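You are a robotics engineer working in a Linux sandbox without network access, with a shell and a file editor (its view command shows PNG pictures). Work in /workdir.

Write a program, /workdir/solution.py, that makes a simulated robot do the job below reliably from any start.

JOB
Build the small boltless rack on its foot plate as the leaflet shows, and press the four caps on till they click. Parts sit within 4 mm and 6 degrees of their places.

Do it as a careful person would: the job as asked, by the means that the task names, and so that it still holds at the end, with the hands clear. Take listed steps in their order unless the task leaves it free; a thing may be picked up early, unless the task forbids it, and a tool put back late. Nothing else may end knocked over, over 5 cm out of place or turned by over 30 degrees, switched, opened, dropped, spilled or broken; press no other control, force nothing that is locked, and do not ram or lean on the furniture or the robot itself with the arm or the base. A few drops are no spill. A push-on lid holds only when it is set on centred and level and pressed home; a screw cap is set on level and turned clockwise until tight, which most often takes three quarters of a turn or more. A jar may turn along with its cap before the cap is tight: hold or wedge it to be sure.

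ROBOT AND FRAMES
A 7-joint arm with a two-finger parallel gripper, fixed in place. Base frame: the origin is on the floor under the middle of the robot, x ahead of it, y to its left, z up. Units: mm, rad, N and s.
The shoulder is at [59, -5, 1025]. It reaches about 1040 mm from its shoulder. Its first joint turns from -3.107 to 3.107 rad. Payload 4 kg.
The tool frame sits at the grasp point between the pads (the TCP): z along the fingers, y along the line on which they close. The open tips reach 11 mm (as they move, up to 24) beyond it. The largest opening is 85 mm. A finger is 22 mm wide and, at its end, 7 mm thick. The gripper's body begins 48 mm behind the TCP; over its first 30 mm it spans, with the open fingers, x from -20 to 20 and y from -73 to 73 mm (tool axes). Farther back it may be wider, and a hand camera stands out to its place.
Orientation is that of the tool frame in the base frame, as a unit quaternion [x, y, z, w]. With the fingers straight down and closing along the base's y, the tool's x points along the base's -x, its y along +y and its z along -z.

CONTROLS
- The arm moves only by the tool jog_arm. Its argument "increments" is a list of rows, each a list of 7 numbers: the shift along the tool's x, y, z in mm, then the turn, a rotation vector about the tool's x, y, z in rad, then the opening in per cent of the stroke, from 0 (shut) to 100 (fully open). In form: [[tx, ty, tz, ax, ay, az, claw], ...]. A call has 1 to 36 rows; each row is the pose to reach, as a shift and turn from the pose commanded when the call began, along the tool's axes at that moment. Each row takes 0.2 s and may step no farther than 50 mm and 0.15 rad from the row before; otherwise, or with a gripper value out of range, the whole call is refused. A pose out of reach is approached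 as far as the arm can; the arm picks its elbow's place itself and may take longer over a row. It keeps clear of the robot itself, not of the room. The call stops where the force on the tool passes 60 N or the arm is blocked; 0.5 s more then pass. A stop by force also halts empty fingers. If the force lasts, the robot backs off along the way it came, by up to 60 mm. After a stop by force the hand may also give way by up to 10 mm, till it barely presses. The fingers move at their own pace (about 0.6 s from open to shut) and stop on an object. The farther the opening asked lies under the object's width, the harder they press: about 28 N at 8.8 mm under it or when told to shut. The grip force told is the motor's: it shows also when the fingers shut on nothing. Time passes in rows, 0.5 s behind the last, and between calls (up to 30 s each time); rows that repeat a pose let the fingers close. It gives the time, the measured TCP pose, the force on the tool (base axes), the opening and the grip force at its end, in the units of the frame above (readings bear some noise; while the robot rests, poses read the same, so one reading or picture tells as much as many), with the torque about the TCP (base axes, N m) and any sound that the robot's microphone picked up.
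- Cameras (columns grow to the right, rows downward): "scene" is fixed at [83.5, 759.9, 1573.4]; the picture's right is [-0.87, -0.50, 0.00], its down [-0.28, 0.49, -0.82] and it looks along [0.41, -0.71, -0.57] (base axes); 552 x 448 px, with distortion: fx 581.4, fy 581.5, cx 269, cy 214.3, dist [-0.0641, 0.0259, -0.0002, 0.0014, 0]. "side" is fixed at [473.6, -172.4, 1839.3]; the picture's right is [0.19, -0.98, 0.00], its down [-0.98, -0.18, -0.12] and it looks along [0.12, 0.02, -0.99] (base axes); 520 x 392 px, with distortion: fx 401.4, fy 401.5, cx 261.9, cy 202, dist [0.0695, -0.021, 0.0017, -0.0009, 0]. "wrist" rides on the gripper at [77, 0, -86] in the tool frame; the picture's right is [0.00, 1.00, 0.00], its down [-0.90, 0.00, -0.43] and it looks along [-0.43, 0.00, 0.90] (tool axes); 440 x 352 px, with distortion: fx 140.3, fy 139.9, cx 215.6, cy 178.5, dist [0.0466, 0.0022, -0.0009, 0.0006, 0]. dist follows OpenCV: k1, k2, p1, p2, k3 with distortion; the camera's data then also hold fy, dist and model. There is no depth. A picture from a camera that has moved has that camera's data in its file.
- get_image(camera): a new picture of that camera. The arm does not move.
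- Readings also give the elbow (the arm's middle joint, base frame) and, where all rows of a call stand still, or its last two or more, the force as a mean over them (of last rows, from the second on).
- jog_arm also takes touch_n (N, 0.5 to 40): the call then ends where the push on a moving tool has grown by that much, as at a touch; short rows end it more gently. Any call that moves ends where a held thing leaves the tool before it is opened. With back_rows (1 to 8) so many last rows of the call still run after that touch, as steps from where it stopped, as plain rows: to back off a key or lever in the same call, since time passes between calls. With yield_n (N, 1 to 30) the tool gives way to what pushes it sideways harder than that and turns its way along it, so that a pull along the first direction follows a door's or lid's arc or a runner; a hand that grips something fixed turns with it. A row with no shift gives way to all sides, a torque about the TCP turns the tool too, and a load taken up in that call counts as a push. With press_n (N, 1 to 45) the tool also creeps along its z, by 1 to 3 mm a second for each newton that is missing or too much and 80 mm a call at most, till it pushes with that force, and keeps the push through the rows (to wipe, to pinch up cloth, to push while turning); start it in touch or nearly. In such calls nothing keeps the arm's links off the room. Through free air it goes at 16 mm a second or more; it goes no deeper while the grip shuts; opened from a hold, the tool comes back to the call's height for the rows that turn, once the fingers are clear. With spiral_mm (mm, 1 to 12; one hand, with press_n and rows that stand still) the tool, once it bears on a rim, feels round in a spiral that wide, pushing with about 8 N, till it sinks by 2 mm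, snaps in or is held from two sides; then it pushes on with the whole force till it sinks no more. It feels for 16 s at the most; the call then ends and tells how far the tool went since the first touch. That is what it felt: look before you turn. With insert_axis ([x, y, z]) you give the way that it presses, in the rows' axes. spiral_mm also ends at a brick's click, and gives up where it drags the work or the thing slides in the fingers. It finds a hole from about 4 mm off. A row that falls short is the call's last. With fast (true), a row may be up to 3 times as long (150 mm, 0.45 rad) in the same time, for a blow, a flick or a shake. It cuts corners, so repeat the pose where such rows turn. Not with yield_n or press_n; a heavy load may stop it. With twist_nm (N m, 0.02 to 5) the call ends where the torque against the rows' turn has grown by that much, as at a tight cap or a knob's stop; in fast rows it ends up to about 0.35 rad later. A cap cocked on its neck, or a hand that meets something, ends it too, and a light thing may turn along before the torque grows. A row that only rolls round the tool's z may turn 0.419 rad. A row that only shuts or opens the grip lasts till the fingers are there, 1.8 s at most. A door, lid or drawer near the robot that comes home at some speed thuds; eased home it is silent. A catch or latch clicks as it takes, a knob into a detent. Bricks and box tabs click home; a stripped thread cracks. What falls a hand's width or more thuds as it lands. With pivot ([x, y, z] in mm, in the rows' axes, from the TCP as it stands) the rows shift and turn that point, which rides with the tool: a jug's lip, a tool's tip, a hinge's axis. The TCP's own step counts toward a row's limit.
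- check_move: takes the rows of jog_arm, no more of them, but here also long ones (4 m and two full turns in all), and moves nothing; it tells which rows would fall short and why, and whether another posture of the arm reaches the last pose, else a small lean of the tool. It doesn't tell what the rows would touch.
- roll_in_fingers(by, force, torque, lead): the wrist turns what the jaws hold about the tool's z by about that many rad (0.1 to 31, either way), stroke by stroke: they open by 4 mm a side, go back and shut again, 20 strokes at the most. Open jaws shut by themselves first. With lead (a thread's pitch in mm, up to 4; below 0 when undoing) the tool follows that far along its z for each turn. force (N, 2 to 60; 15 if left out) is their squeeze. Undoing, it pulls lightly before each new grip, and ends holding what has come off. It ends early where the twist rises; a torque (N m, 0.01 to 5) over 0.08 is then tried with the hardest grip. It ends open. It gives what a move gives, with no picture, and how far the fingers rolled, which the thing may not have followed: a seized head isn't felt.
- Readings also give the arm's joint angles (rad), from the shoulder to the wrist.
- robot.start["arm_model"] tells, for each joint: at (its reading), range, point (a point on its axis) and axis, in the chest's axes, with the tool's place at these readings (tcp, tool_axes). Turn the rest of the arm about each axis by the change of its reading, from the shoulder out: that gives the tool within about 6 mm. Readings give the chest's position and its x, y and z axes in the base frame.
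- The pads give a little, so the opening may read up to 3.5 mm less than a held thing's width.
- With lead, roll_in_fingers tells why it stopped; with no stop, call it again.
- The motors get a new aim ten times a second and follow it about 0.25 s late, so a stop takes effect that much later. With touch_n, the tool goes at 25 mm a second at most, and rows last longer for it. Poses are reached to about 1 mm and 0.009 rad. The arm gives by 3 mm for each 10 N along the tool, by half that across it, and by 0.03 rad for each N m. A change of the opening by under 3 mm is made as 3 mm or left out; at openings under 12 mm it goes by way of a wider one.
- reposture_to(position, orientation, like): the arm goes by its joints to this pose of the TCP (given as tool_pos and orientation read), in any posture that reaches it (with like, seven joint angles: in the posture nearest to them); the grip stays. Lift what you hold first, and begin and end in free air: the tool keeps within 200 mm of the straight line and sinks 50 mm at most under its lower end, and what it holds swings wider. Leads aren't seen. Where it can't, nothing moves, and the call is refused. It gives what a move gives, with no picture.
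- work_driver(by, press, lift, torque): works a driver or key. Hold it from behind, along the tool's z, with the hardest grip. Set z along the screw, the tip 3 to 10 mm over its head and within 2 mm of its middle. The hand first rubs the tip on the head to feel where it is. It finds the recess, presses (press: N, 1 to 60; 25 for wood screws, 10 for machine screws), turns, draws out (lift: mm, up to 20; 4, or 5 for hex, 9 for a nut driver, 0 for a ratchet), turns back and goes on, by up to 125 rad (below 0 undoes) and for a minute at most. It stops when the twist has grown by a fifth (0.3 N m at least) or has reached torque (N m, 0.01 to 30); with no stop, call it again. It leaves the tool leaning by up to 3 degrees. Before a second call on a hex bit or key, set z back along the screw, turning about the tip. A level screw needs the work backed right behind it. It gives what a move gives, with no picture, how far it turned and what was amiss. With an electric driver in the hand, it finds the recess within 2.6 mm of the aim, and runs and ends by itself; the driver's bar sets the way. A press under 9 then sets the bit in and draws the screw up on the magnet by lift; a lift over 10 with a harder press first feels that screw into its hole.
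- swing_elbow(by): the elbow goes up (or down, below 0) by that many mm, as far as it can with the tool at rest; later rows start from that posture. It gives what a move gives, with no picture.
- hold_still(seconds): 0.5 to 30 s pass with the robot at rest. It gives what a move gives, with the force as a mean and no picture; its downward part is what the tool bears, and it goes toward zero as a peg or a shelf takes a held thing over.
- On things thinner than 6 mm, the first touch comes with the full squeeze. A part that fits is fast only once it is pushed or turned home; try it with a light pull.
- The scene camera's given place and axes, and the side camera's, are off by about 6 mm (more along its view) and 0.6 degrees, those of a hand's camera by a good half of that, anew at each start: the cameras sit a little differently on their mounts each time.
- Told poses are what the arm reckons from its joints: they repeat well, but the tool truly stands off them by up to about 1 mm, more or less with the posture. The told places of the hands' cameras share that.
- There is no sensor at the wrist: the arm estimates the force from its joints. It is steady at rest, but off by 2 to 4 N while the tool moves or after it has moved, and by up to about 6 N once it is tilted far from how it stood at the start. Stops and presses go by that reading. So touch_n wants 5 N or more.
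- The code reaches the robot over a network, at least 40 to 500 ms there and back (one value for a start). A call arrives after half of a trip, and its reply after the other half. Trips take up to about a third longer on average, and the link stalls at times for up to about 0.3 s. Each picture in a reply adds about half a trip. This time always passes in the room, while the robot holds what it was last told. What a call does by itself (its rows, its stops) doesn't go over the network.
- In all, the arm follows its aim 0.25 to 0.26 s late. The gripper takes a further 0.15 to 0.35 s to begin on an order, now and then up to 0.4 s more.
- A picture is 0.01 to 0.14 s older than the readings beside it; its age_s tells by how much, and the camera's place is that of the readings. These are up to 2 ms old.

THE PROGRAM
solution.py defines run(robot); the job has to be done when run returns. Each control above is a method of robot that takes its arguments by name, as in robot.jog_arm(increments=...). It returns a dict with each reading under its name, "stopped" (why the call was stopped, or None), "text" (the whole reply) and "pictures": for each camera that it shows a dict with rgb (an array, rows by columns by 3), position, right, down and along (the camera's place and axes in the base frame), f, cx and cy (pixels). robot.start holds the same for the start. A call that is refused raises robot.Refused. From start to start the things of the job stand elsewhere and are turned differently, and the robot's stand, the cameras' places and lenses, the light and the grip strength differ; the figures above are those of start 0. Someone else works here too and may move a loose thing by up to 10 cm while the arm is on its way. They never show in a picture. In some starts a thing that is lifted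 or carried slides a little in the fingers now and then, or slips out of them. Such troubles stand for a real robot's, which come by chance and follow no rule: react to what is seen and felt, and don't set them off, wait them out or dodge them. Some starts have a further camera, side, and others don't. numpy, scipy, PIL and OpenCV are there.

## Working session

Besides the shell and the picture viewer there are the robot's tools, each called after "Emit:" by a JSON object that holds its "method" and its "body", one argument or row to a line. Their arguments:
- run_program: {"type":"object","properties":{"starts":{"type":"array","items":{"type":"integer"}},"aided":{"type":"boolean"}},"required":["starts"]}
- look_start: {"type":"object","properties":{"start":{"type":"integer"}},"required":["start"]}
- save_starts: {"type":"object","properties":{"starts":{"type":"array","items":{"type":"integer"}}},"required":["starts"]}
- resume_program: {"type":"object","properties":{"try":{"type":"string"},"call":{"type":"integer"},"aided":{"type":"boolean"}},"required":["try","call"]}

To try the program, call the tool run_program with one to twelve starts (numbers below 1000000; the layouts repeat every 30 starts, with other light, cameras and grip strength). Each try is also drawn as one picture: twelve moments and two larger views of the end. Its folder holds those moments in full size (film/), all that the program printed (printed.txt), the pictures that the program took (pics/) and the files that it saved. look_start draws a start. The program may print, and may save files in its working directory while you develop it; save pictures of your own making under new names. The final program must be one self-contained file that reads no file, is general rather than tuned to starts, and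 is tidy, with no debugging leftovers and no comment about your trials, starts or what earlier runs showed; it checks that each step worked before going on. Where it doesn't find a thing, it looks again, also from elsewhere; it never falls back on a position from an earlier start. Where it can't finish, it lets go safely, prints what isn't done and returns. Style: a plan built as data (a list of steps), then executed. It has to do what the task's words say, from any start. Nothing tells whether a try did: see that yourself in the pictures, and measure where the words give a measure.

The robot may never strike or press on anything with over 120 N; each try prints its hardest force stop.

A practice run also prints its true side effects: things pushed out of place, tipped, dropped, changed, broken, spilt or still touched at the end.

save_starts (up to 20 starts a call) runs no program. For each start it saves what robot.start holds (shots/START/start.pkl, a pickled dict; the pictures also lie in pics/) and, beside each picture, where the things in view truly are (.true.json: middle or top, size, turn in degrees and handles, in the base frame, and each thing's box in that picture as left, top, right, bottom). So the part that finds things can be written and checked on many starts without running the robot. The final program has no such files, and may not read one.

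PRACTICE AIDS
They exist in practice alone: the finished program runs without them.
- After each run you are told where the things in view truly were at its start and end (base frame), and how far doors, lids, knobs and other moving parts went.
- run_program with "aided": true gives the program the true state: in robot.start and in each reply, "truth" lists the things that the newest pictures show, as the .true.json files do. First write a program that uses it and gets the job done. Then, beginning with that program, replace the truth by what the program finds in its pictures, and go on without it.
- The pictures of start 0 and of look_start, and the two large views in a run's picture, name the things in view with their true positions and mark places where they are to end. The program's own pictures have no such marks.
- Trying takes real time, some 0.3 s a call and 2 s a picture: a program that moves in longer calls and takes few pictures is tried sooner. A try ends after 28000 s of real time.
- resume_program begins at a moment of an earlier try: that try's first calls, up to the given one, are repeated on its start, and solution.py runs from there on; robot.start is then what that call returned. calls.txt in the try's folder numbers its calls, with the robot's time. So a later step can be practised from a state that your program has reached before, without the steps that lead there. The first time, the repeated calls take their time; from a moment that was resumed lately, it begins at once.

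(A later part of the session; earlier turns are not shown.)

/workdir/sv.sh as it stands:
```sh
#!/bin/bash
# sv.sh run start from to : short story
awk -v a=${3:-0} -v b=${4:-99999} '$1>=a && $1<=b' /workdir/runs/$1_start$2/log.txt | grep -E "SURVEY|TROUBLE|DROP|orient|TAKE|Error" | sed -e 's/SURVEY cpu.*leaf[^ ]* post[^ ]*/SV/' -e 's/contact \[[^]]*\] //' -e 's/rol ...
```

Emit:
{"method": "run_program", "body": {
  "starts": [195,196,197,198,199,200,201,202,203,204,205,206]
}}

```text
start 195: the program ran to its end; ended at 1196 s after 387 calls; force stops 0; side effects: none; picture: runs/031_start195/film.png
truly, at the start (base frame, mm): rack foot plate middle [655.0, -141.0, 761.0], turned -98.0 degrees; rack post middle [609.0, 68.0, 820.0], turned 117.0 degrees; rack post middle [805.0, -133.0, 820.0], turned -82.0 degrees; rack post middle [666.0, 220.0, 820.0], turned -37.0 degrees; rack post middle [509.0, -80.0, 820.0], turned 98.0 degrees; rack beam middle [474.0, -325.0, 752.0], turned -88.0 degrees; rack beam middle [524.0, -446.0, 752.0], turned -91.0 degrees; rack deck middle [706.0, -454.0, 758.0], turned -129.0 degrees; post cap middle [552.0, 60.0, 748.0], turned 36.0 degrees; post cap middle [547.0, 140.0, 748.0], turned -55.0 degrees; post cap middle [821.0, -19.0, 748.0], turned -111.0 degrees; post cap middle [572.0, 192.0, 748.0], turned 11.0 degrees
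truly, at the end (base frame, mm): rack foot plate middle [655.0, -141.0, 761.0], turned -98.0 degrees; rack post middle [699.0, -268.0, 832.0], turned 82.0 degrees; rack post middle [611.0, -14.0, 832.0], turned -97.0 degrees; rack post middle [580.0, -251.0, 832.0], turned -98.0 degrees; rack post middle [730.0, -30.0, 832.0], turned 82.0 degrees; rack beam middle [596.0, -133.0, 863.0], turned 82.0 degrees; rack beam middle [715.0, -148.0, 863.0], turned -97.0 degrees; rack deck middle [656.0, -141.0, 885.0], turned -97.0 degrees; post cap middle [611.0, -14.0, 908.0], turned -8.0 degrees; post cap middle [580.0, -251.0, 908.0], turned -97.0 degrees; post cap middle [730.0, -30.0, 909.0], turned -98.0 degrees; post cap middle [699.0, -267.0, 908.0], turned -97.0 degrees
hook in beam 1: the part fell out of the fingers
The rack is built and its four caps have clicked home.

start 196: the program ran to its end; ended at 964 s after 346 calls; force stops 0; side effects: none; picture: runs/031_start196/film.png
truly, at the start (base frame, mm): rack foot plate middle [649.0, -96.0, 761.0], turned 164.0 degrees; rack post middle [487.0, 202.0, 820.0], turned 4.0 degrees; rack post middle [850.0, 176.0, 820.0], turned -11.0 degrees; rack post middle [637.0, 348.0, 820.0], turned 84.0 degrees; rack post middle [694.0, 202.0, 836.0], turned -28.0 degrees; rack beam middle [521.0, -379.0, 752.0], turned -96.0 degrees; rack beam middle [473.0, -399.0, 752.0], turned -94.0 degrees; rack deck middle [674.0, -528.0, 758.0], turned 109.0 degrees; post cap middle [519.0, 246.0, 748.0], turned 80.0 degrees; post cap middle [568.0, 386.0, 748.0], turned -122.0 degrees; post cap middle [711.0, 323.0, 748.0], turned 60.0 degrees; post cap middle [500.0, 140.0, 748.0], turned 71.0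 degrees
truly, at the end (base frame, mm): rack foot plate middle [649.0, -96.0, 761.0], turned 164.0 degrees; rack post middle [551.0, -6.0, 832.0], turned -16.0 degrees; rack post middle [517.0, -121.0, 832.0], turned 164.0 degrees; rack post middle [747.0, -188.0, 832.0], turned -16.0 degrees; rack post middle [781.0, -72.0, 832.0], turned -16.0 degrees; rack beam middle [632.0, -154.0, 863.0], turned -16.0 degrees; rack beam middle [666.0, -39.0, 863.0], turned -16.0 degrees; rack deck middle [649.0, -96.0, 885.0], turned 164.0 degrees; post cap middle [552.0, -6.0, 908.0], turned 74.0 degrees; post cap middle [781.0, -72.0, 908.0], turned 163.0 degrees; post cap middle [747.0, -187.0, 908.0], turned -15.0 degrees; post cap middle [517.0, -121.0, 908.0], turned 74.0 degrees
set cap 3 on: the fingers did not close on the cap
The rack is built and its four caps have clicked home.

start 197: the program ran to its end; ended at 863 s after 327 calls; force stops 0; side effects: none; picture: runs/031_start197/film.png
truly, at the start (base frame, mm): rack foot plate middle [628.0, -135.0, 761.0], turned -179.0 degrees; rack post middle [476.0, 9.0, 820.0], turned -99.0 degrees; rack post middle [765.0, 35.0, 750.0], turned 16.0 degrees; rack post middle [685.0, -15.0, 756.0], turned -28.0 degrees; rack post middle [577.0, 273.0, 820.0], turned 2.0 degrees; rack beam middle [637.0, -290.0, 752.0], turned -169.0 degrees; rack beam middle [470.0, -368.0, 752.0], turned 108.0 degrees; rack deck middle [682.0, -519.0, 758.0], turned 70.0 degrees; post cap middle [498.0, 259.0, 748.0], turned -67.0 degrees; post cap middle [433.0, -22.0, 748.0], turned 6.0 degrees; post cap middle [463.0, 112.0, 748.0], turned -54.0 degrees; post cap middle [781.0, 181.0, 748.0], turned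 52.0 degrees; post holder middle [588.0, 114.0, 760.0], turned -114.0 degrees
truly, at the end (base frame, mm): rack foot plate middle [628.0, -135.0, 761.0], turned -179.0 degrees; rack post middle [747.0, -74.0, 832.0], turned 1.0 degrees; rack post middle [509.0, -196.0, 832.0], turned -179.0 degrees; rack post middle [508.0, -76.0, 832.0], turned -179.0 degrees; rack post middle [749.0, -194.0, 832.0], turned 1.0 degrees; rack beam middle [628.0, -75.0, 863.0], turned -179.0 degrees; rack beam middle [629.0, -195.0, 863.0], turned -179.0 degrees; rack deck middle [629.0, -135.0, 885.0], turned 1.0 degrees; post cap middle [748.0, -194.0, 908.0], turned -178.0 degrees; post cap middle [509.0, -76.0, 908.0], turned 90.0 degrees; post cap middle [510.0, -196.0, 908.0], turned -89.0 degrees; post cap middle [747.0, -74.0, 908.0], turned 1.0 degrees; post holder middle [588.0, 114.0, 760.0], turned -114.0 degrees
The rack is built and its four caps have clicked home.

start 198: the program ran to its end; ended at 1006 s after 361 calls; force stops 0; side effects: none; picture: runs/031_start198/film.png
truly, at the start (base frame, mm): rack foot plate middle [543.0, -145.0, 761.0], turned -156.0 degrees; rack post middle [408.0, 269.0, 820.0], turned -82.0 degrees; rack post middle [494.0, -4.0, 750.0], turned 89.0 degrees; rack post middle [688.0, 59.0, 820.0], turned 179.0 degrees; rack post middle [385.0, 162.0, 820.0], turned -159.0 degrees; rack beam middle [471.0, -430.0, 752.0], turned 86.0 degrees; rack beam middle [375.0, -420.0, 752.0], turned -88.0 degrees; rack deck middle [631.0, -512.0, 758.0], turned 130.0 degrees; post cap middle [502.0, 299.0, 748.0], turned 92.0 degrees; post cap middle [394.0, 35.0, 748.0], turned -118.0 degrees; post cap middle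 [574.0, 255.0, 748.0], turned 33.0 degrees; post cap middle [753.0, 216.0, 748.0], turned 82.0 degrees; post holder middle [605.0, 84.0, 760.0], turned -85.0 degrees
truly, at the end (base frame, mm): rack foot plate middle [543.0, -145.0, 761.0], turned -156.0 degrees; rack post middle [677.0, -151.0, 832.0], turned -156.0 degrees; rack post middle [409.0, -138.0, 832.0], turned -156.0 degrees; rack post middle [628.0, -42.0, 832.0], turned -156.0 degrees; rack post middle [458.0, -248.0, 832.0], turned 24.0 degrees; rack beam middle [519.0, -90.0, 863.0], turned -156.0 degrees; rack beam middle [567.0, -199.0, 863.0], turned 23.0 degrees; rack deck middle [544.0, -145.0, 885.0], turned -156.0 degrees; post cap middle [628.0, -42.0, 909.0], turned 114.0 degrees; post cap middle [409.0, -138.0, 909.0], turned 113.0 degrees; post cap middle [677.0, -152.0, 909.0], turned 25.0 degrees; post cap middle [458.0, -248.0, 908.0], turned 24.0 degrees
stand post 2: the post is not where it was
The rack is built and its four caps have clicked home.

start 199: the program ran to its end; ended at 935 s after 346 calls; force stops 0; side effects: none; picture: runs/031_start199/film.png
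truly, at the start (base frame, mm): rack foot plate middle [557.0, -261.0, 761.0], turned -170.0 degrees; rack post middle [612.0, 227.0, 820.0], turned -81.0 degrees; rack post middle [686.0, -57.0, 820.0], turned -10.0 degrees; rack post middle [482.0, 178.0, 820.0], turned 128.0 degrees; rack post middle [546.0, -14.0, 820.0], turned 158.0 degrees; rack beam middle [373.0, -265.0, 752.0], turned 88.0 degrees; rack beam middle [429.0, -554.0, 752.0], turned -85.0 degrees; rack deck middle [607.0, -525.0, 758.0], turned -20.0 degrees; post cap middle [398.0, 109.0, 748.0], turned 91.0 degrees; post cap middle [453.0, 62.0, 748.0], turned 93.0 degrees; post cap middle [623.0, -43.0, 748.0], turned 41.0 degrees; post cap middle [425.0, 248.0, 748.0], turned -152.0 degrees; post holder middle [623.0, 80.0, 760.0], turned -90.0 degrees; rack leaflet middle [896.0, -213.0, 873.0], turned -87.0 degrees
truly, at the end (base frame, mm): rack foot plate middle [557.0, -261.0, 761.0], turned -170.0 degrees; rack post middle [666.0, -182.0, 832.0], turned -170.0 degrees; rack post middle [430.0, -221.0, 832.0], turned -170.0 degrees; rack post middle [685.0, -300.0, 832.0], turned -170.0 degrees; rack post middle [449.0, -340.0, 832.0], turned 9.0 degrees; rack beam middle [548.0, -202.0, 863.0], turned -170.0 degrees; rack beam middle [567.0, -320.0, 863.0], turned 10.0 degrees; rack deck middle [557.0, -261.0, 885.0], turned 9.0 degrees; post cap middle [665.0, -182.0, 908.0], turned -170.0 degrees; post cap middle [430.0, -221.0, 908.0], turned -80.0 degrees; post cap middle [685.0, -300.0, 908.0], turned 10.0 degrees; post cap middle [450.0, -340.0, 908.0], turned 100.0 degrees
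set cap 2 on: the part fell out of the fingers
The rack is built and its four caps have clicked home.

start 200: the program ran to its end; ended at 844 s after 303 calls; force stops 0; side effects: none; picture: runs/031_start200/film.png
truly, at the start (base frame, mm): rack foot plate middle [540.0, -204.0, 761.0], turned -10.0 degrees; rack post middle [368.0, 76.0, 820.0], turned -16.0 degrees; rack post middle [571.0, -21.0, 820.0], turned -13.0 degrees; rack post middle [500.0, 280.0, 820.0], turned 13.0 degrees; rack post middle [714.0, 168.0, 820.0], turned 26.0 degrees; rack beam middle [484.0, -471.0, 752.0], turned -90.0 degrees; rack beam middle [377.0, -520.0, 752.0], turned -72.0 degrees; rack deck middle [618.0, -440.0, 758.0], turned -89.0 degrees; post cap middle [506.0, 185.0, 748.0], turned 33.0 degrees; post cap middle [753.0, 269.0, 748.0], turned -33.0 degrees; post cap middle [441.0, 242.0, 748.0], turned -37.0 degrees; post cap middle [464.0, 25.0, 748.0], turned 94.0 degrees
truly, at the end (base frame, mm): rack foot plate middle [540.0, -204.0, 761.0], turned -10.0 degrees; rack post middle [411.0, -242.0, 832.0], turned 170.0 degrees; rack post middle [668.0, -166.0, 832.0], turned 170.0 degrees; rack post middle [647.0, -284.0, 832.0], turned 170.0 degrees; rack post middle [432.0, -124.0, 832.0], turned 170.0 degrees; rack beam middle [551.0, -145.0, 863.0], turned -10.0 degrees; rack beam middle [529.0, -263.0, 863.0], turned -10.0 degrees; rack deck middle [540.0, -204.0, 885.0], turned 170.0 degrees; post cap middle [646.0, -284.0, 908.0], turned -9.0 degrees; post cap middle [433.0, -124.0, 908.0], turned 169.0 degrees; post cap middle [412.0, -242.0, 908.0], turned -100.0 degrees; post cap middle [668.0, -166.0, 908.0], turned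 -10.0 degrees; post holder middle [623.0, 130.0, 760.0], turned -90.0 degrees
The rack is built and its four caps have clicked home.

start 201: the program ran to its end; ended at 1556 s after 539 calls; force stops 0; side effects: none; picture: runs/031_start201/film.png
truly, at the start (base frame, mm): rack foot plate middle [613.0, -94.0, 761.0], turned 94.0 degrees; rack post middle [426.0, 23.0, 820.0], turned 178.0 degrees; rack post middle [563.0, 336.0, 820.0], turned -59.0 degrees; rack post middle [492.0, 355.0, 820.0], turned -161.0 degrees; rack post middle [623.0, 371.0, 820.0], turned 122.0 degrees; rack beam middle [524.0, -391.0, 752.0], turned 85.0 degrees; rack beam middle [390.0, -263.0, 752.0], turned -78.0 degrees; rack deck middle [711.0, -408.0, 758.0], turned 1.0 degrees; post cap middle [419.0, 317.0, 748.0], turned 53.0 degrees; post cap middle [381.0, 110.0, 748.0], turned 24.0 degrees; post cap middle [805.0, 189.0, 748.0], turned -2.0 degrees; post cap middle [379.0, -66.0, 748.0], turned 50.0 degrees
truly, at the end (base frame, mm): rack foot plate middle [613.0, -94.0, 761.0], turned 94.0 degrees; rack post middle [665.0, 30.0, 832.0], turned 94.0 degrees; rack post middle [546.0, 22.0, 832.0], turned -86.0 degrees; rack post middle [681.0, -209.0, 832.0], turned 94.0 degrees; rack post middle [561.0, -217.0, 832.0], turned 94.0 degrees; rack beam middle [674.0, -90.0, 863.0], turned 94.0 degrees; rack beam middle [554.0, -97.0, 863.0], turned -86.0 degrees; rack deck middle [615.0, -94.0, 885.0], turned 94.0 degrees; post cap middle [681.0, -209.0, 908.0], turned 4.0 degrees; post cap middle [665.0, 30.0, 908.0], turned -86.0 degrees; post cap middle [546.0, 22.0, 909.0], turned -86.0 degrees; post cap middle [561.0, -216.0, 908.0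], turned 95.0 degrees
stand post 1: the part fell out of the fingers
stand post 4: no loose post was found
stand post 4: the post is not where it was
stand post 4: the part fell out of the fingers
The rack is built and its four caps have clicked home.

start 202: the program ran to its end; ended at 1269 s after 384 calls; force stops 0; side effects: none; picture: runs/031_start202/film.png
truly, at the start (base frame, mm): rack foot plate middle [768.0, -156.0, 761.0], turned 84.0 degrees; rack post middle [537.0, 96.0, 820.0], turned -134.0 degrees; rack post middle [559.0, 14.0, 820.0], turned -50.0 degrees; rack post middle [678.0, 255.0, 820.0], turned 36.0 degrees; rack post middle [634.0, 72.0, 750.0], turned 139.0 degrees; rack beam middle [517.0, -349.0, 752.0], turned 88.0 degrees; rack beam middle [592.0, -428.0, 752.0], turned -90.0 degrees; rack deck middle [787.0, -515.0, 758.0], turned -51.0 degrees; post cap middle [768.0, 333.0, 748.0], turned -71.0 degrees; post cap middle [614.0, 217.0, 748.0], turned -16.0 degrees; post cap middle [588.0, 168.0, 748.0], turned 97.0 degrees; post cap middle [661.0, 62.0, 748.0], turned 39.0 degrees
truly, at the end (base frame, mm): rack foot plate middle [768.0, -156.0, 761.0], turned 84.0 degrees; rack post middle [814.0, -282.0, 832.0], turned 84.0 degrees; rack post middle [791.0, 329.0, 750.0], turned 91.0 degrees; rack post middle [867.0, -48.0, 786.0], turned 83.0 degrees; rack post middle [623.0, 0.0, 750.0], turned -179.0 degrees; rack beam middle [517.0, -349.0, 752.0], turned 88.0 degrees; rack beam middle [592.0, -428.0, 752.0], turned -90.0 degrees; rack deck middle [787.0, -515.0, 758.0], turned -51.0 degrees; post cap middle [763.0, 381.0, 748.0], turned -76.0 degrees; post cap middle [614.0, 217.0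, 748.0], turned -16.0 degrees; post cap middle [588.0, 168.0, 748.0], turned 97.0 degrees; post cap middle [678.0, 66.0, 748.0], turned 47.0 degrees; post holder middle [822.0, 188.0, 760.0], turned -83.0 degrees; rack leaflet middle [1033.0, -62.0, 873.0], turned -89.0 degrees
stand post 2: the post does not sit at its place
stand post 2: the arm was stopped: stopped in row 4: the arm was blocked; the commanded pose is now the measured one
stand post 2: the part fell out of the fingers
stand post 2: the arm was stopped: stopped in row 4: the arm was blocked; the commanded pose is now the measured one
stand post 2: the part fell out of the fingers
stand post 2: the part fell out of the fingers
Not done: stand post 2, stand post 3, stand post 4, hook in beam 1, hook in beam 2, lay the deck on, set cap 1 on, set cap 2 on, set cap 3 on, set cap 4 on, press cap 1 home, press cap 2 home, press cap 3 home, press cap 4 home

start 203: the program ran to its end; ended at 1349 s after 434 calls; force stops 0; side effects: none; picture: runs/031_start203/film.png
truly, at the start (base frame, mm): rack foot plate middle [581.0, -144.0, 761.0], turned 7.0 degrees; rack post middle [635.0, 33.0, 820.0], turned 31.0 degrees; rack post middle [509.0, 287.0, 820.0], turned 101.0 degrees; rack post middle [375.0, 166.0, 820.0], turned 65.0 degrees; rack post middle [394.0, -133.0, 820.0], turned 80.0 degrees; rack beam middle [578.0, -305.0, 752.0], turned 173.0 degrees; rack beam middle [402.0, -492.0, 752.0], turned 84.0 degrees; rack deck middle [627.0, -580.0, 758.0], turned 151.0 degrees; post cap middle [515.0, 155.0, 748.0], turned -5.0 degrees; post cap middle [814.0, 135.0, 748.0], turned 145.0 degrees; post cap middle [392.0, 97.0, 748.0], turned -71.0 degrees; post cap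 middle [493.0, 67.0, 748.0], turned -105.0 degrees; rack leaflet middle [862.0, -174.0, 873.0], turned -94.0 degrees
truly, at the end (base frame, mm): rack foot plate middle [581.0, -144.0, 761.0], turned 7.0 degrees; rack post middle [470.0, -218.0, 832.0], turned 7.0 degrees; rack post middle [693.0, -69.0, 832.0], turned 7.0 degrees; rack post middle [455.0, -99.0, 832.0], turned 7.0 degrees; rack post middle [707.0, -188.0, 832.0], turned -173.0 degrees; rack beam middle [574.0, -84.0, 863.0], turned -173.0 degrees; rack deck middle [582.0, -144.0, 885.0], turned -173.0 degrees; post cap middle [707.0, -188.0, 908.0], turned 97.0 degrees; post cap middle [455.0, -99.0, 908.0], turned 7.0 degrees; post cap middle [471.0, -218.0, 908.0], turned -83.0 degrees; post cap middle [692.0, -69.0, 908.0], turned 7.0 degrees
stand post 4: the part fell out of the fingers
set cap 1 on: the part fell out of the fingers
The rack is built and its four caps have clicked home.

start 204: the program ran to its end; ended at 895 s after 318 calls; force stops 0; side effects: none; picture: runs/031_start204/film.png
truly, at the start (base frame, mm): rack foot plate middle [563.0, -185.0, 761.0], turned 93.0 degrees; rack post middle [665.0, -38.0, 750.0], turned 3.0 degrees; rack post middle [536.0, 79.0, 820.0], turned -179.0 degrees; rack post middle [368.0, 1.0, 820.0], turned 3.0 degrees; rack post middle [451.0, 228.0, 820.0], turned 137.0 degrees; rack beam middle [496.0, -558.0, 752.0], turned -94.0 degrees; rack beam middle [407.0, -409.0, 752.0], turned -111.0 degrees; rack deck middle [635.0, -524.0, 758.0], turned -105.0 degrees; post cap middle [370.0, 155.0, 748.0], turned 108.0 degrees; post cap middle [381.0, -85.0, 748.0], turned 100.0 degrees; post cap middle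 [476.0, 111.0, 748.0], turned -17.0 degrees; post cap middle [406.0, -189.0, 748.0], turned -119.0 degrees
truly, at the end (base frame, mm): rack foot plate middle [563.0, -185.0, 761.0], turned 93.0 degrees; rack post middle [496.0, -68.0, 832.0], turned 93.0 degrees; rack post middle [616.0, -62.0, 832.0], turned 93.0 degrees; rack post middle [509.0, -307.0, 832.0], turned 93.0 degrees; rack post middle [629.0, -301.0, 832.0], turned 93.0 degrees; rack beam middle [503.0, -188.0, 863.0], turned -87.0 degrees; rack beam middle [623.0, -181.0, 863.0], turned -87.0 degrees; rack deck middle [564.0, -185.0, 885.0], turned -87.0 degrees; post cap middle [616.0, -62.0, 908.0], turned 94.0 degrees; post cap middle [509.0, -306.0, 908.0], turned 93.0 degrees; post cap middle [629.0, -301.0, 908.0], turned 93.0 degrees; post cap middle [496.0, -68.0, 908.0], turned 3.0 degrees; post holder middle [663.0, 116.0, 760.0], turned -100.0 degrees
The rack is built and its four caps have clicked home.

start 205: the program ran to its end; ended at 858 s after 316 calls; force stops 0; side effects: none; picture: runs/031_start205/film.png
truly, at the start (base frame, mm): rack foot plate middle [597.0, -198.0, 761.0], turned 23.0 degrees; rack post middle [539.0, 38.0, 820.0], turned -26.0 degrees; rack post middle [587.0, -39.0, 759.0], turned -5.0 degrees; rack post middle [711.0, 224.0, 820.0], turned -179.0 degrees; rack post middle [551.0, 127.0, 820.0], turned 102.0 degrees; rack beam middle [539.0, -482.0, 752.0], turned -92.0 degrees; rack beam middle [453.0, -505.0, 752.0], turned 112.0 degrees; rack deck middle [725.0, -530.0, 758.0], turned -137.0 degrees; post cap middle [476.0, 313.0, 748.0], turned -16.0 degrees; post cap middle [467.0, 75.0, 748.0], turned 47.0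 degrees; post cap middle [502.0, -29.0, 749.0], turned -95.0 degrees; post cap middle [414.0, 104.0, 748.0], turned -84.0 degrees
truly, at the end (base frame, mm): rack foot plate middle [597.0, -198.0, 761.0], turned 23.0 degrees; rack post middle [685.0, -96.0, 832.0], turned -157.0 degrees; rack post middle [464.0, -188.0, 832.0], turned 23.0 degrees; rack post middle [510.0, -299.0, 832.0], turned -157.0 degrees; rack post middle [731.0, -207.0, 832.0], turned -157.0 degrees; rack beam middle [575.0, -142.0, 863.0], turned 23.0 degrees; rack beam middle [621.0, -253.0, 863.0], turned -157.0 degrees; rack deck middle [598.0, -198.0, 885.0], turned -157.0 degrees; post cap middle [685.0, -96.0, 909.0], turned -66.0 degrees; post cap middle [464.0, -188.0, 908.0], turned -67.0 degrees; post cap middle [731.0, -207.0, 908.0], turned 23.0 degrees; post cap middle [511.0, -299.0, 909.0], turned -157.0 degrees; post holder middle [677.0, 51.0, 760.0], turned -106.0 degrees
The rack is built and its four caps have clicked home.

start 206: the program ran to its end; ended at 1076 s after 383 calls; force stops 0; side effects: none; picture: runs/031_start206/film.png
truly, at the start (base frame, mm): rack foot plate middle [567.0, -184.0, 761.0], turned 79.0 degrees; rack post middle [492.0, 74.0, 820.0], turned -12.0 degrees; rack post middle [395.0, -42.0, 820.0], turned 7.0 degrees; rack post middle [582.0, 212.0, 820.0], turned 61.0 degrees; rack post middle [651.0, 54.0, 836.0], turned -128.0 degrees; rack beam middle [546.0, -524.0, 752.0], turned 122.0 degrees; rack beam middle [407.0, -509.0, 752.0], turned -98.0 degrees; rack deck middle [798.0, -523.0, 758.0], turned 120.0 degrees; post cap middle [398.0, 187.0, 748.0], turned 120.0 degrees; post cap middle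 [437.0, 39.0, 748.0], turned 62.0 degrees; post cap middle [521.0, 251.0, 748.0], turned 84.0 degrees; post cap middle [381.0, -94.0, 748.0], turned -31.0 degrees; post holder middle [599.0, 71.0, 760.0], turned -97.0 degrees
truly, at the end (base frame, mm): rack foot plate middle [567.0, -184.0, 761.0], turned 79.0 degrees; rack post middle [486.0, -290.0, 832.0], turned -101.0 degrees; rack post middle [531.0, -55.0, 832.0], turned 79.0 degrees; rack post middle [649.0, -77.0, 832.0], turned 80.0 degrees; rack post middle [604.0, -313.0, 832.0], turned -101.0 degrees; rack beam middle [509.0, -173.0, 863.0], turned 79.0 degrees; rack beam middle [627.0, -196.0, 863.0], turned -101.0 degrees; rack deck middle [569.0, -183.0, 885.0], turned 79.0 degrees; post cap middle [531.0, -55.0, 909.0], turned -10.0 degrees; post cap middle [486.0, -289.0, 909.0], turned -11.0 degrees; post cap middle [604.0, -313.0, 908.0], turned 79.0 degrees; post cap middle [649.0, -77.0, 909.0], turned -11.0 degrees; post holder middle [599.0, 71.0, 760.0], turned -97.0 degrees
set cap 2 on: the part fell out of the fingers
set cap 2 on: the part fell out of the fingers
The rack is built and its four caps have clicked home.
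```

```bash
cd /workdir; ./sv.sh 031 202 0 2000 250; echo; ./sv.sh 031 203 0 2000 330 | tail -8 | grep SV
```

```text
 154.3 SV deck[788,-515,758] beam[518,-351,752] beam[593,-429,752] post[679,254,820] post[635,70,749]t89 post[537,94,820] post[559,13,820] cap[769,332,747] cap[588,166,748] cap[614,215,748] cap[661,61,748]
 154.3 TAKE [537, 94,820.] close 0 lean 34/34 final
 233.5 TAKE [679,254,820.] close 0 lean 23/22 final
 296.9 TROUBLE the post does not sit at its place
 420.8 SV deck[787,-515,758] beam[518,-350,752] beam[593,-429,752] post[634,70,749]t89 post[815,-283,832] post[560,12,820] cap[769,332,747] cap[587,166,748] cap[614,215,748] cap[661,60,748] post[868,-47,787]t109
 420.8 TAKE [560, 12,820.] close 0 lean 23/22 final
 462.9 TROUBLE the arm was stopped: stopped in row 4: the arm was blocked; the commanded pose is now the measured one
 602.9 SV deck[787,-516,758] beam[518,-351,752] beam[592,-430,752] post[634,70,750]t89 post[815,-283,832] cap[769,332,747] cap[588,166,748] cap[614,215,748] cap[662,61,748] post[869,-48,787]t109 post[611,380,820]
 602.9 TAKE [611,380,820.] close 0 lean 23/22 final
 632.6 TROUBLE the part fell out of the fingers
 724.0 orient cap [763,380,747.] up 1.0 0.0/-16.6
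 768.0 orient cap [763,380,747.] up 1.0 0.0/-27.6
 768.0 SV deck[787,-515,758] beam[517,-351,752] beam[592,-429,752] post[634,70,750]t89 post[815,-283,832] cap[588,166,748] cap[614,215,748] cap[661,60,748] post[870,-47,787]t108 post[791,328,749]t90 cap[763,380,747]
 768.0 TAKE [634, 70,750.] close 0 lean 45/45 stopover [600,440,740.]
 828.6 TAKE [600,440,820.] close 0 lean 23/22 final
 864.4 TROUBLE the arm was stopped: stopped in row 4: the arm was blocked; the commanded pose is now the measured one
1019.5 SV deck[787,-515,758] beam[518,-350,752] beam[592,-429,752] post[815,-283,832] cap[588,166,748] cap[614,215,748] cap[661,61,748] post[791,328,749]t89 cap[763,379,747] post[868,-48,786]t117 post[527,438,750]t89
1019.5 TAKE [527,438,750.] close 0 lean 0/0 stopover [ 580,-120, 750.]
1065.7 TAKE [580,-40,750.] close 0 lean 34/56 stopover [600,440,740.]
1099.2 TROUBLE the part fell out of the fingers
1232.0 SV deck[787,-515,758] beam[517,-351,752] beam[592,-430,752] post[815,-283,832] cap[588,166,748] cap[614,215,748] cap[666,64,748] post[791,328,749]t89 cap[763,380,747] post[868,-49,786]t117 post[639,-32,750]t90
1232.0 TAKE [639,-32,750.] close 0 lean 34/56 stopover [600,440,740.]
1266.1 TROUBLE the part fell out of the fingers

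 962.7 SV deck[584,-144,885] beam[591,-203,863] beam[575,-83,863] post[709,-188,831] post[470,-218,832] post[694,-68,831] cap[394,98,748] cap[816,137,748] cap[516,156,748] post[456,-98,832] cap[497,65,748]
1348.6 SV deck[583,-143,885] beam[575,-83,863] post[709,-187,832] post[471,-218,832] post[693,-67,831] cap[470,-219,908] cap[457,-98,907] cap[709,-187,907] post[457,-97,832] cap[692,-66,907] beam[591,-202,863]
```

View /workdir/runs/031_start202/film.png

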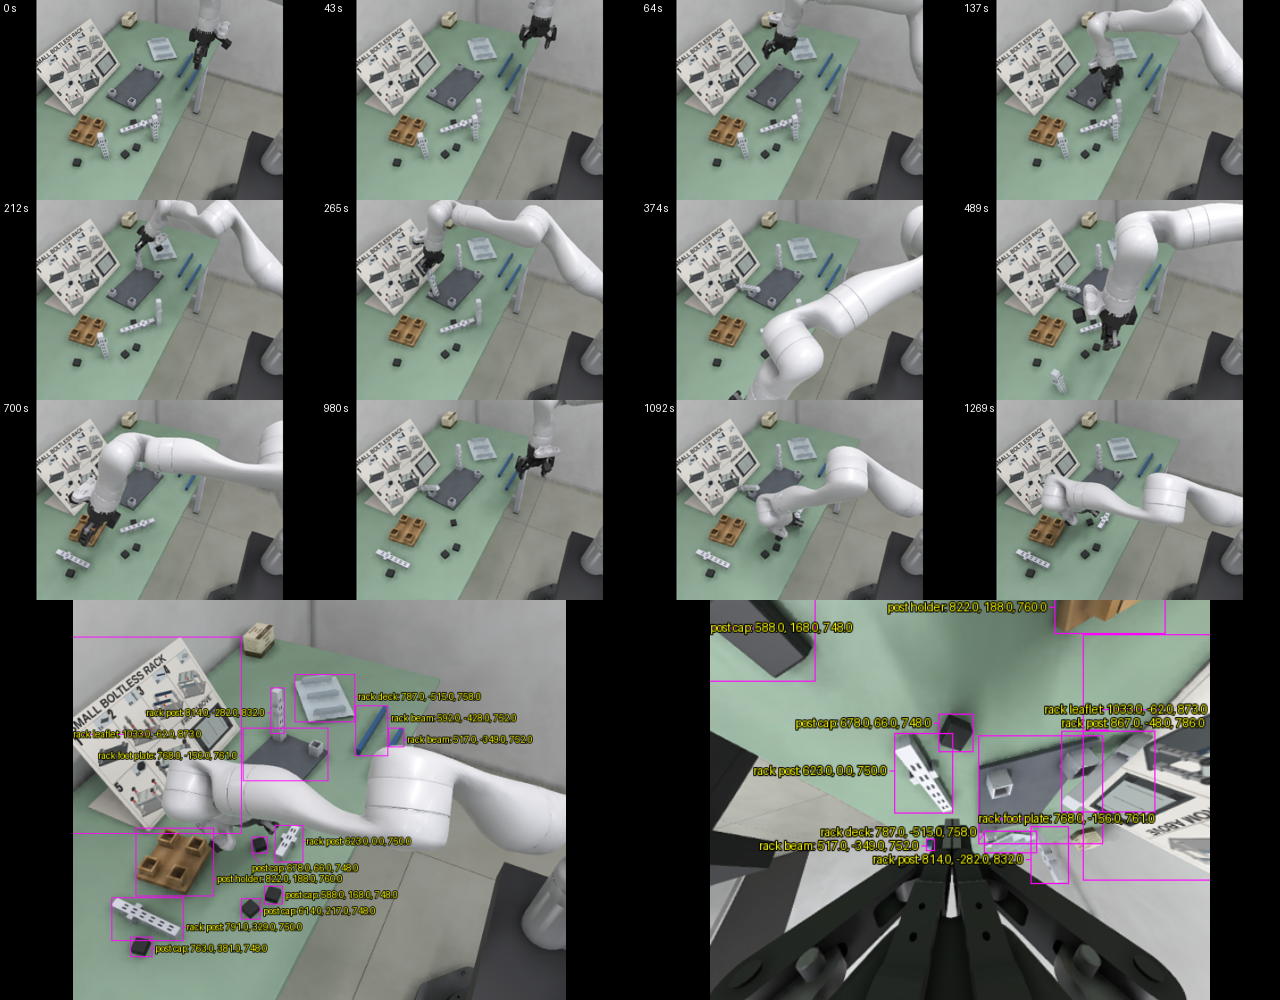

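```bash
cd /workdir; awk '$1>=233 && $1<=297' runs/031_start202/log.txt | cut -c1-200 | grep -v "PIC" | sed 's/mean force.*//'; echo ...; awk '$1>=440 && $1<=470' runs/031_start202/log.txt | grep -v PIC | cut -c1-200| sed 's/mean force.*//'; echo ...;  awk '$1>=602 && $1<=633' runs/031_start202/log.txt | grep -v PIC | cut -c1-200| sed 's/mean force.*//'; echo ...;  awk '$1>=1065 && $1<=1100' runs/031_start202/log.txt | grep -v PIC | cut -c1-200| sed 's/mean force.*//';  echo ...;  awk '$1>=1232' runs/031_start202/log.txt | grep -v PIC | cut -c1-200| sed 's/mean force.*//'
```

```text
 233.5    .61 jog 14  [740.4, -145.0, 901.3] F [-0.1, -2.6, 1.0] w 27.2 q3 0.2 
 233.5   rack foot [0.1, 1.3] q0.89/301 ; post [0.2, 1.2] q0.62/282
 233.5   INSPECT post mis 0.2 -
 233.5 PUT post (1, -1)
 233.5  TAKE [679. 254. 820.] contact [  0.   0. 136.] close 0 lean 23/22 roll 0.00 open 42.0 final
 236.6    .63 jog 3  [740.4, -145.1, 901.4] F [-0.1, -2.6, 0.9] w 42.0 q3 0.2 
 244.7    .64 jog 36  [675.6, 255.9, 949.8] F [2.8, -3.2, -0.6] w 42.0 q3 0.5 
 244.7   confirm post [0.7, 0.9, 0.0] [-0.0, 0.0, -1.5] [ 0.69  0.77 74.84  0.22] -
 246.9    .66 jog 4  [676.9, 257.5, 949.8] F [2.3, -1.4, -1.4] w 42.0 q3 0.5 
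 250.5    .67 jog 14 {'touch_n': 10} [677.6, 256.8, 882.9] F [1.0, -1.2, 1.7] w 42.0 q3 0.5 
 250.5   feel False left [0.3, -0.5, -0.5] [-0.2, -0.2, 0.1]
 252.6    .68 jog 3  [677.7, 256.7, 883.1] F [0.8, -1.3, 1.4] w 19.9 q3 0.5 
 254.8    .69 jog 7  [677.6, 256.9, 913.3] F [1.3, -0.4, -0.6] w 19.9 q3 0.5 
 262.9    .70 jog 36  [783.4, -40.1, 962.7] F [0.3, -0.5, -0.9] w 19.9 q3 0.2 
 265.1    .71 jog 7  [836.6, -42.6, 935.1] F [-3.0, -1.1, 0.2] w 19.9 q3 0.2 
 265.1   held post pre - fit [-13.6, 1.4, -25.7] [0.5, 5.3, -0.0] [ 0.62  0.   19.95  0.  ] post -
 265.1   rack foot [-0.7, -0.2] q0.85/103
 268.6    .73 jog 6  [836.3, -42.6, 964.6] F [2.9, 1.1, -2.4] w 19.9 q3 0.2 
 270.2    .74 jog 4  [834.8, -42.8, 961.8] F [1.8, 0.2, -0.8] w 19.9 q3 0.2 
 270.2   held post pre - fit [0.2, -0.0, -0.0] [-0.0, -0.0, -0.0] [ 0.51  0.   20.03  0.  ] post -
 270.2   rack foot [0.1, 0.5] q0.82/80
 274.0    .76 jog 19 {'touch_n': 7} [835.4, -42.2, 953.9] F [2.7, -0.9, 0.6] w 19.9 q3 0.2 stopped in row 8: the force on the tool changed by as much as was asked; the commanded pose now lies on the r
 274.0   feel True left [0.5, -0.1, 37.4] [0.2, 0.1, -0.2]
 275.8    .77 jog 5  [834.4, -42.3, 961.6] F [1.8, -0.5, -2.5] w 19.9 q3 0.2 
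 275.8   held post pre - fit [8.4, -0.9, -6.9] [-0.4, -3.6, 0.0] [ 0.61  0.1  25.38  0.01] post -
 275.8   rack foot [0.8, -0.4] q0.85/80
 278.8    .79 jog 4  [838.9, -42.3, 969.1] F [1.2, -0.1, -1.7] w 19.9 q3 0.2 
 278.8   held post pre - fit [0.0, -0.0, 0.0] [-0.0, -0.1, 0.0] [ 0.5   0.18 25.39  0.01] post -
 278.8   rack foot [0.1, 0.5] q0.86/97
 284.9    .81 jog 19 {'touch_n': 7} [838.1, -43.2, 923.4] F [0.4, -0.7, -0.4] w 19.9 q3 0.2 
 284.9   feel False left [-0.7, -0.8, -0.4] [-0.2, 0.0, 0.1]
 286.7    .82 jog 3  [839.0, -42.6, 924.2] F [2.0, -0.3, -1.0] w 27.2 q3 0.2 
 289.2    .83 jog 8  [838.9, -42.6, 968.5] F [1.8, 0.7, 0.0] w 27.2 q3 0.2 
 292.7    .84 jog 13  [728.9, 65.6, 900.7] F [0.8, -1.8, -1.0] w 27.2 q3 0.1 
 296.9    .86 jog 14  [717.5, -138.7, 900.6] F [1.1, 0.4, 0.3] w 27.2 q3 0.1 
 296.9   rack foot [-0.1, -0.4] q0.83/314 ; post [-0.1, -0.3] q0.06/324
 296.9 TROUBLE the post does not sit at its place
 296.9 RECOVER None 27.2
...
 442.5    .131 jog 14 {'touch_n': 10} [556.3, 11.3, 883.9] F [2.3, -1.0, 0.2] w 42.0 q3 -0.1 
 442.5   feel False left [0.0, -0.4, 0.3] [0.1, -0.2, 0.3]
 444.3    .132 jog 3  [555.8, 11.3, 883.9] F [2.5, -0.4, -0.7] w 19.9 q3 -0.1 
 446.6    .133 jog 7  [555.8, 11.6, 913.1] F [1.4, -0.5, -2.9] w 19.9 q3 -0.1 
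 452.7    .134 jog 26  [837.5, -43.6, 945.7] F [-2.9, 0.3, 7.7] w 19.9 q3 0.4 
 452.7   held post pre - fit [0.1, -0.2, -0.0] [-0.0, -0.1, -0.0] [ 0.53  0.57 49.    0.  ] post -
 452.7   rack foot [0.0, 0.8] q0.86/93
 455.9    .136 jog 4  [838.0, -43.6, 945.5] F [-2.2, -1.0, 14.3] w 19.9 q3 0.4 
 457.6    .137 jog 4  [839.1, -43.4, 945.3] F [-2.2, -1.1, 21.7] w 19.9 q3 0.4 
 457.6   held post pre - fit [-0.2, 0.1, -0.0] [-0.0, 0.1, 0.0] [ 0.45  0.58 48.93  0.  ] post -
 457.6   rack foot [-0.5, 0.7] q0.84/86
 460.6    .139 jog 4  [839.0, -43.0, 945.3] F [0.3, -2.6, 26.4] w 19.9 q3 0.4 
 462.9    .140 jog 4  [840.2, -42.0, 945.2] F [0.2, -1.1, 2.9] w 19.9 q3 0.4 
 462.9 TROUBLE the arm was stopped: stopped in row 4: the arm was blocked; the commanded pose is now the measured one
 462.9 RECOVER post 19.9
 465.6    .141 jog 9  [839.6, -42.9, 1004.0] F [0.2, -0.4, -2.0] w 19.9 q3 0.4 
...
 602.9    .184 jog 20  [505.3, 443.8, 889.7] F [2.0, -0.4, 0.9] w 85.1 q3 0.5 
 602.9 SURVEY cpu 12 cam [ 1.24  2.46 -0.98] [0.21 0.31 0.45] foot[768,-157,761] leaf[1075,-62,837] post[822,188,760] deck[787,-516,758] beam[518,-351,752] beam[592,-430,752] post[634,70,750]t89 post[
 602.9 PUT post (1, -1)
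 602.9  TAKE [611. 380. 820.] contact [  0.   0. 136.] close 0 lean 23/22 roll 0.00 open 42.0 final
 612.5    .186 jog 3  [505.3, 443.9, 889.8] F [1.9, -0.4, 0.8] w 42.4 q3 0.5 
 618.4    .187 jog 25  [607.4, 379.0, 949.7] F [1.6, -1.2, -1.4] w 42.4 q3 0.8 
 618.4   confirm post [0.6, 1.4, 0.0] [0.0, -0.0, -2.5] [ 0.63  0.84 74.99  0.16] -
 620.6    .189 jog 4  [608.6, 381.2, 949.6] F [0.9, -0.9, -1.7] w 42.4 q3 0.8 
 624.2    .190 jog 14 {'touch_n': 10} [607.4, 380.6, 882.7] F [0.7, -0.9, -0.6] w 42.0 q3 0.8 stops so far: 1
 624.2   feel False left [-0.5, -0.5, -0.8] [-0.0, 0.3, -0.4]
 626.3    .191 jog 3  [607.4, 380.8, 883.2] F [0.5, -1.2, -0.6] w 19.9 q3 0.8 
 628.5    .192 jog 7  [607.6, 380.7, 912.9] F [0.6, 0.0, -3.5] w 19.9 q3 0.8 
 632.6    .193 jog 35  [750.9, 205.8, 955.0] F [1.9, -1.9, -2.2] w 0.0 q3 0.7 stops so far: 1 | stopped in row 16: the held thing left the tool; the commanded pose is now the measured one
 632.6 TROUBLE the part fell out of the fingers
 632.6 RECOVER post 0.0
...
1065.7    .327 jog 8  [579.2, -39.8, 811.1] F [0.3, -1.4, -2.3] w 27.2 q3 0.9 
1065.7  TAKE [580. -40. 750.] contact [  0.   0. 136.] close 0 lean 34/56 roll 0.00 open 42.0 stopover [600. 440. 740.]
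1073.8    .328 jog 3  [579.1, -39.9, 811.1] F [0.4, -1.4, -2.4] w 42.0 q3 0.9 
1081.9    .329 jog 36  [580.5, 10.3, 812.7] F [0.4, -0.6, -0.7] w 42.0 q3 0.5 
1086.9    .330 jog 21  [580.4, 28.4, 813.6] F [0.4, -0.7, 0.3] w 42.0 q3 0.4 
1086.9   confirm post [-0.8, -1.8, 0.0] [-0.0, 0.0, -0.4] [  0.63   0.86 183.39   0.05] -
1089.1    .332 jog 4  [580.4, 27.1, 814.1] F [0.7, -0.7, -0.8] w 42.0 q3 0.4 
1092.0    .333 jog 10 {'touch_n': 10} [579.9, 26.3, 768.2] F [-0.1, -1.6, 0.9] w 42.0 q3 0.4 stops so far: 2
1092.0   feel False left [-0.4, -0.3, -0.4] [-0.1, 0.1, -0.2]
1094.3    .334 jog 3  [579.8, 26.2, 768.2] F [-0.2, -1.6, 1.0] w 19.9 q3 0.4 
1096.6    .335 jog 7  [579.9, 26.7, 798.0] F [-0.3, -2.3, -3.3] w 19.9 q3 0.4 
1099.2    .336 jog 36  [590.1, 51.0, 808.1] F [1.8, -1.1, -1.9] w 0.0 q3 0.4 stops so far: 2 | stopped in row 9: the held thing left the tool; the commanded pose is now the measured one
1099.2 TROUBLE the part fell out of the fingers
1099.2 RECOVER post 0.0
...
1232.0    .374 jog 15  [593.1, 81.7, 821.1] F [0.2, -3.0, -1.1] w 84.7 q3 0.8 
1232.0 SURVEY cpu 23 cam [ 1.24  2.46 -0.98] [0.21 0.31 0.45] foot[768,-157,761] leaf[1075,-62,837] post[823,187,760] deck[787,-515,758] beam[517,-351,752] beam[592,-430,752] post[815,-283,832] cap[58
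1232.0 PUT post (1, -1)
1232.0  TAKE [639. -32. 750.] contact [  0.   0. 136.] close 0 lean 34/56 roll 0.00 open 42.0 stopover [600. 440. 740.]
1246.3    .376 jog 3  [593.1, 81.6, 821.0] F [0.2, -2.9, -1.1] w 42.4 q3 0.8 
1253.7    .377 jog 33  [646.1, 36.2, 812.2] F [0.3, -1.0, -0.5] w 42.4 q3 0.7 
1253.7   confirm post [0.0, -0.6, 0.1] [-0.0, 0.0, -0.0] [  0.61   0.78 175.86   0.05] -
1255.9    .379 jog 4  [645.7, 35.5, 813.8] F [0.9, -1.1, -0.5] w 42.4 q3 0.7 
1258.8    .380 jog 10 {'touch_n': 10} [646.1, 35.2, 768.5] F [1.0, -0.4, 0.7] w 42.4 q3 0.7 stops so far: 2
1258.8   feel False left [0.1, -0.2, 0.2] [0.2, 0.3, 0.2]
1260.8    .381 jog 3  [645.9, 35.3, 768.4] F [0.8, -0.3, 0.7] w 19.9 q3 0.7 
1263.1    .382 jog 7  [646.2, 35.4, 798.2] F [0.3, -2.8, -4.0] w 19.9 q3 0.7 
1266.1    .383 jog 36  [652.6, 74.5, 811.9] F [0.1, -2.0, -0.6] w 0.0 q3 0.8 stops so far: 2 | stopped in row 12: the held thing left the tool; the commanded pose is now the measured one
1266.1 TROUBLE the part fell out of the fingers
1266.1 RECOVER post 0.0
1268.7    .384 jog 9  [652.5, 74.3, 872.2] F [2.1, -1.3, -3.5] w 0.0 q3 0.8 
1268.7 END
```

```bash
cd /workdir; cat src/f_arm.py; cat debug_tail.py | head -70
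```

```text
# ---------------------------------------------------------------- the arm


class Trouble(Exception):
    """Something did not go as expected; the scene needs a new look."""


class Arm:
    """The robot's controls, in terms of tool poses in the base frame."""

    def __init__(self, robot):
        self.robot, self.claw, self.clicked = robot, 100.0, False
        self.note(robot.start)
        joints = np.array(robot.start['arm_model']['point']) + robot.start['chest position']
        self.shoulder = np.r_[joints[0, :2], joints[1, 2]]

    def note(self, reply):
        self.tool = pose(Rotation.from_quat(reply['orientation']).as_matrix(), reply['tool_pos'])
        self.opening, self.joints = reply['width'], np.array(reply['joint angles'])
        self.clicked |= any(line.startswith('heard') and ('snap' in line or 'click' in line)
                            for line in reply['text'].splitlines())

    def jog(self, Ts, **options):
        """One call through the poses. Returns the reply, whose 'stopped' tells of a touch."""
        steps = inv(self.tool) @ np.array(Ts)
        rows = np.c_[steps[:, :3, 3], rotvec(steps[:, :3, :3]), np.full(len(steps), self.claw)]
        try:
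            reply = self.robot.jog_arm(increments=rows.tolist(), **options)
        except self.robot.Refused as refusal:
            raise Trouble(f'a move was refused: {refusal}') from None
        self.note(reply)
        if 'left the tool' in (reply['stopped'] or ''):
            raise Trouble('the part fell out of the fingers')
        if 'out of reach' in reply['text']:
            raise Trouble('a pose was out of reach')
        if reply['stopped'] and not options:
            raise Trouble(f'the arm was stopped: {reply["stopped"]}')
        return reply

    def follow(self, Ts):
        """Goes through poses in free air, in as many calls as it takes, each of which ends at rest."""
        while len(Ts):
            turned = np.linalg.norm(rotvec((inv(self.tool) @ Ts)[:, :3, :3]), axis=1)
            count = min(33, max(1, np.argmax(np.r_[turned, 9] > 2.6)))
            self.jog(np.r_[Ts[:count], [Ts[:count][-1]] * 3])
            Ts = Ts[count:]

    def line(self, T, step):
        """Poses on the straight way from the tool to T."""
        distance, angle = gap(self.tool, T)
        count = max(1, math.ceil(max(distance / step, angle / min(0.1, step / 100))))
        twist = rotvec(self.tool[:3, :3].T @ T[:3, :3])
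        return np.array([pose(self.tool[:3, :3] @ turn(twist, s), (1 - s) * self.tool[:3, 3] + s * T[:3, 3])
                         for s in np.arange(1, count + 1) / count])

    def move(self, T, step=20):
        self.follow(self.line(T, step))

    def reach(self, T):
        """Moves to a near pose unless the tool is as near to it as the arm can get it."""
        for _ in range(2):
            distance, angle = gap(self.tool, T)
            if distance > 1.2 or angle > 0.01:
                self.move(T, 10)

    def feel(self, T, force=7, step=2.5):
        """Moves straight to a pose unless something is touched first; tells whether it was."""
        while True:
            path = self.line(T, step)
            if self.jog(path[:36], touch_n=force)['stopped']:
                return True
            if len(path) <= 36:
                return False

    def bear_down(self, force):
        """Presses straight down with a force for two seconds."""
        self.jog([self.tool] * 10, press_n=force, insert_axis=(-self.tool[2, :3]).tolist())

    def grip(self, opening):
        """Sets the fingers; zero squeezes."""
        self.claw = min(100.0, opening / 0.85)
        self.jog([self.tool] * 3)

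    def reposture(self, T, joints):
        """Goes to a pose by the joints, into the posture nearest to the given one."""
        try:
            self.note(self.robot.reposture_to(position=T[:3, 3].tolist(), like=joints.tolist(),
                                              orientation=Rotation.from_matrix(T[:3, :3]).as_quat().tolist()))
        except self.robot.Refused:
            return False
        return True

    def picture(self):
        return self.robot.get_image(camera='wrist')['pictures']['wrist'], self.tool, self.opening




# ================================================================ development logging
import pickle, time, traceback
_LOG=open('log.txt','w'); _SHOTS=[]; _ST={'t':0,'truth':None,'b':None,'n':0}
np.set_printoptions(precision=2,suppress=True,linewidth=200)
def _log(*a): print('%6.1f'%_ST['t'],*a,file=_LOG,flush=True)
def _snap(b): return [(p.shape.name,p.T.copy(),p is b.held) for p in b.parts]
def _d(A,B):
    return '%s %s'%(np.round(B[:3,3]-A[:3,3],1).tolist(),np.round(np.degrees(rotvec(B[:3,:3]@A[:3,:3].T)),1).tolist())
class _Robot:
    def __init__(s,r): s.r=r; s.start=r.start; s.Refused=r.Refused
    def __getattr__(s,k):
        def f(**a):
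            _ST['n']+=1
            try: r=getattr(s.r,k)(**a)
            except s.Refused as e: _log('REFUSED',k,str(e)[:200]); raise
            _ST['t']=r.get('time',_ST['t'])
            if k=='get_image': _ST['truth']=r.get('truth')
            else:
                extra=[l for l in r['text'].split('\n') if not l.startswith(('time','tool_pos','orientation','wrist_','width','grip_force','joint','elbow','chest','truth'))]
                o={x:y for x,y in a.items() if x not in('increments','position','orientation','like')}
                _log('   .%d'%_ST['n'],k[:3],len(a.get('increments',[])),o or '',r['tool_pos'],'F',r['wrist_force'],'w',r['width'],'q3 %.1f'%r['joint angles'][2],' | '.join(extra)[:260])
            return r
        return f
def _wrap(cls,name,after=None,before=None):
    old=getattr(cls,name)
    def f(self,*a,**k):
        c=before(self,*a,**k) if before else None
        r=old(self,*a,**k)
        if after: after(self,r,c,*a,**k)
        return r
    setattr(cls,name,f)
def _pic(arm,r,c):
    b=_ST['b']; _SHOTS.append(1)
    pickle.dump(dict(shot=r,parts=_snap(b),error=b.camera and b.camera.error,tint=b.camera and b.camera.tint,in_hand=b.in_hand,contact=b.grasp and b.grasp.contact,truth=_ST['truth'],t=_ST['t'],call=_ST['n']),open('s%03d.pkl'%(len(_SHOTS)-1),'wb'))
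    _log('  PIC',len(_SHOTS)-1)
_wrap(Arm,'picture',_pic)
_wrap(Builder,'__init__',lambda b,r,c,robot:_ST.update(b=b))
def _sv(b,r,c,*a,**k):
    _log('SURVEY cpu %.0f'%(time.process_time()-c),'cam',b.camera.error[:3,3],np.degrees(rotvec(b.camera.error[:3,:3])),' '.join('%s%s'%(p.shape.name[:4],np.round(p.centre).astype(int).tolist())+('t%d'%np.degrees(np.arccos(min(1,p.T[2,2]))) if p.T[2,2]<.999 and p.shape is not LEAFLET else '') for p in b.parts).replace(', ',','))
    pickle.dump(dict(parts=_snap(b),error=b.camera.error,table=b.camera.table),open('survey%03d.pkl'%len(_SHOTS),'wb'))
_wrap(Builder,'survey',_sv,lambda b,*a,**k:time.process_time())
_wrap(Builder,'put',None,lambda b,s,p:b.at(s,p) or _log('PUT',s.name,p))
_wrap(Builder,'press',None,lambda b,s,p:p in b.pressed or _log('PRESS',p))
def _lean(T): return np.degrees(np.arccos(np.clip(-T[2,2],-1,1)))
_wrap(Builder,'take',None,lambda b,m:_log(' TAKE',np.round(m.part.centre),'contact',m.contact,'close',np.abs(m.G[:3,1]).argmax(),'lean %.0f/%.0f'%(_lean(m.part.T@m.G),_lean(m.goal@m.G)),'roll %.2f'%gap(m.roll,np.eye(4))[1],'open',m.opening,'final' if m.final else 'stopover %s'%np.round(m.goal[:3,3])))
_NM={'post':'rack post','beam':'rack beam','deck':'rack deck','cap':'post cap','foot plate':'rack foot plate'}
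def _tr(shape,T):
    c=apply(T,shape.middle); L=[x for x in _ST['truth'] or [] if x['name']==_NM.get(shape.name)]
    if not L: return '-'
    x=min(L,key=lambda x:np.linalg.norm(c-x['centre'])); per=90 if shape is CAP else 180
    return 'T%s t%d/%.0f y%.0f'%(np.round(x['centre']-c,1).tolist(),x['tilt'],np.degrees(np.arccos(np.clip(T[2,2],-1,1))),(x['yaw']-np.degrees(math.atan2(T[1,0],T[0,0]))+per/2)%per-per/2)
_wrap(Builder,'confirm',lambda b,r,c,p,v:_log('  confirm',p.shape.name,_d(c,p.T),np.array(agreement(p,[v],b.parts)),_tr(p.shape,p.T)),lambda b,p,v:p.T)
_wrap(Builder,'see_held',lambda b,r,c,v:_log('  held',b.held.shape.name,'pre',_tr(b.held.shape,c),'fit',_d(c,b.held.T),np.array(agreement(b.held,[v],b.parts)),'post',_tr(b.held.shape,b.held.T)),lambda b,v:v.tool@b.in_hand)
_wrap(Builder,'see_rack',lambda b,r,c,vs,ps:_log('  rack',' ; '.join(p.shape.name[:4]+' %s'%np.round(p.T[:2,3]-T[:2,3],1).tolist()+' q%.2f/%d'%agreement(p,vs,b.parts)[:3:2] for p,T in c)),lambda b,vs,ps:[(p,p.T) for p in dict.fromkeys(b.all(PLATE)+list(ps))])
_wrap(Builder,'inspect',lambda b,r,c,p,pl:_log('  INSPECT',p.shape.name,'mis %.1f'%misplacement(p,b.nominal(p.shape,pl)),_tr(p.shape,p.T)))
_wrap(Builder,'recover',None,lambda b:_log('RECOVER',b.held and b.held.shape.name,b.arm.opening))
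_feel=Arm.feel
def _f(arm,T,*a,**k):
    r=_feel(arm,T,*a,**k); _log('  feel',r,'left',_d(T,arm.tool)); return r
Arm.feel=_f
_oi=Trouble.__init__
Trouble.__init__=lambda s,*a:(_log('TROUBLE',*a),Exception.__init__(s,*a))[1]
_run=run
def run(robot):
    try: _run(_Robot(robot))
    except BaseException: _log(traceback.format_exc()); print(traceback.format_exc()[-600:])
    _log('END')
    if _ST['b']: pickle.dump(_snap(_ST['b']),open('end.pkl','wb'))
```

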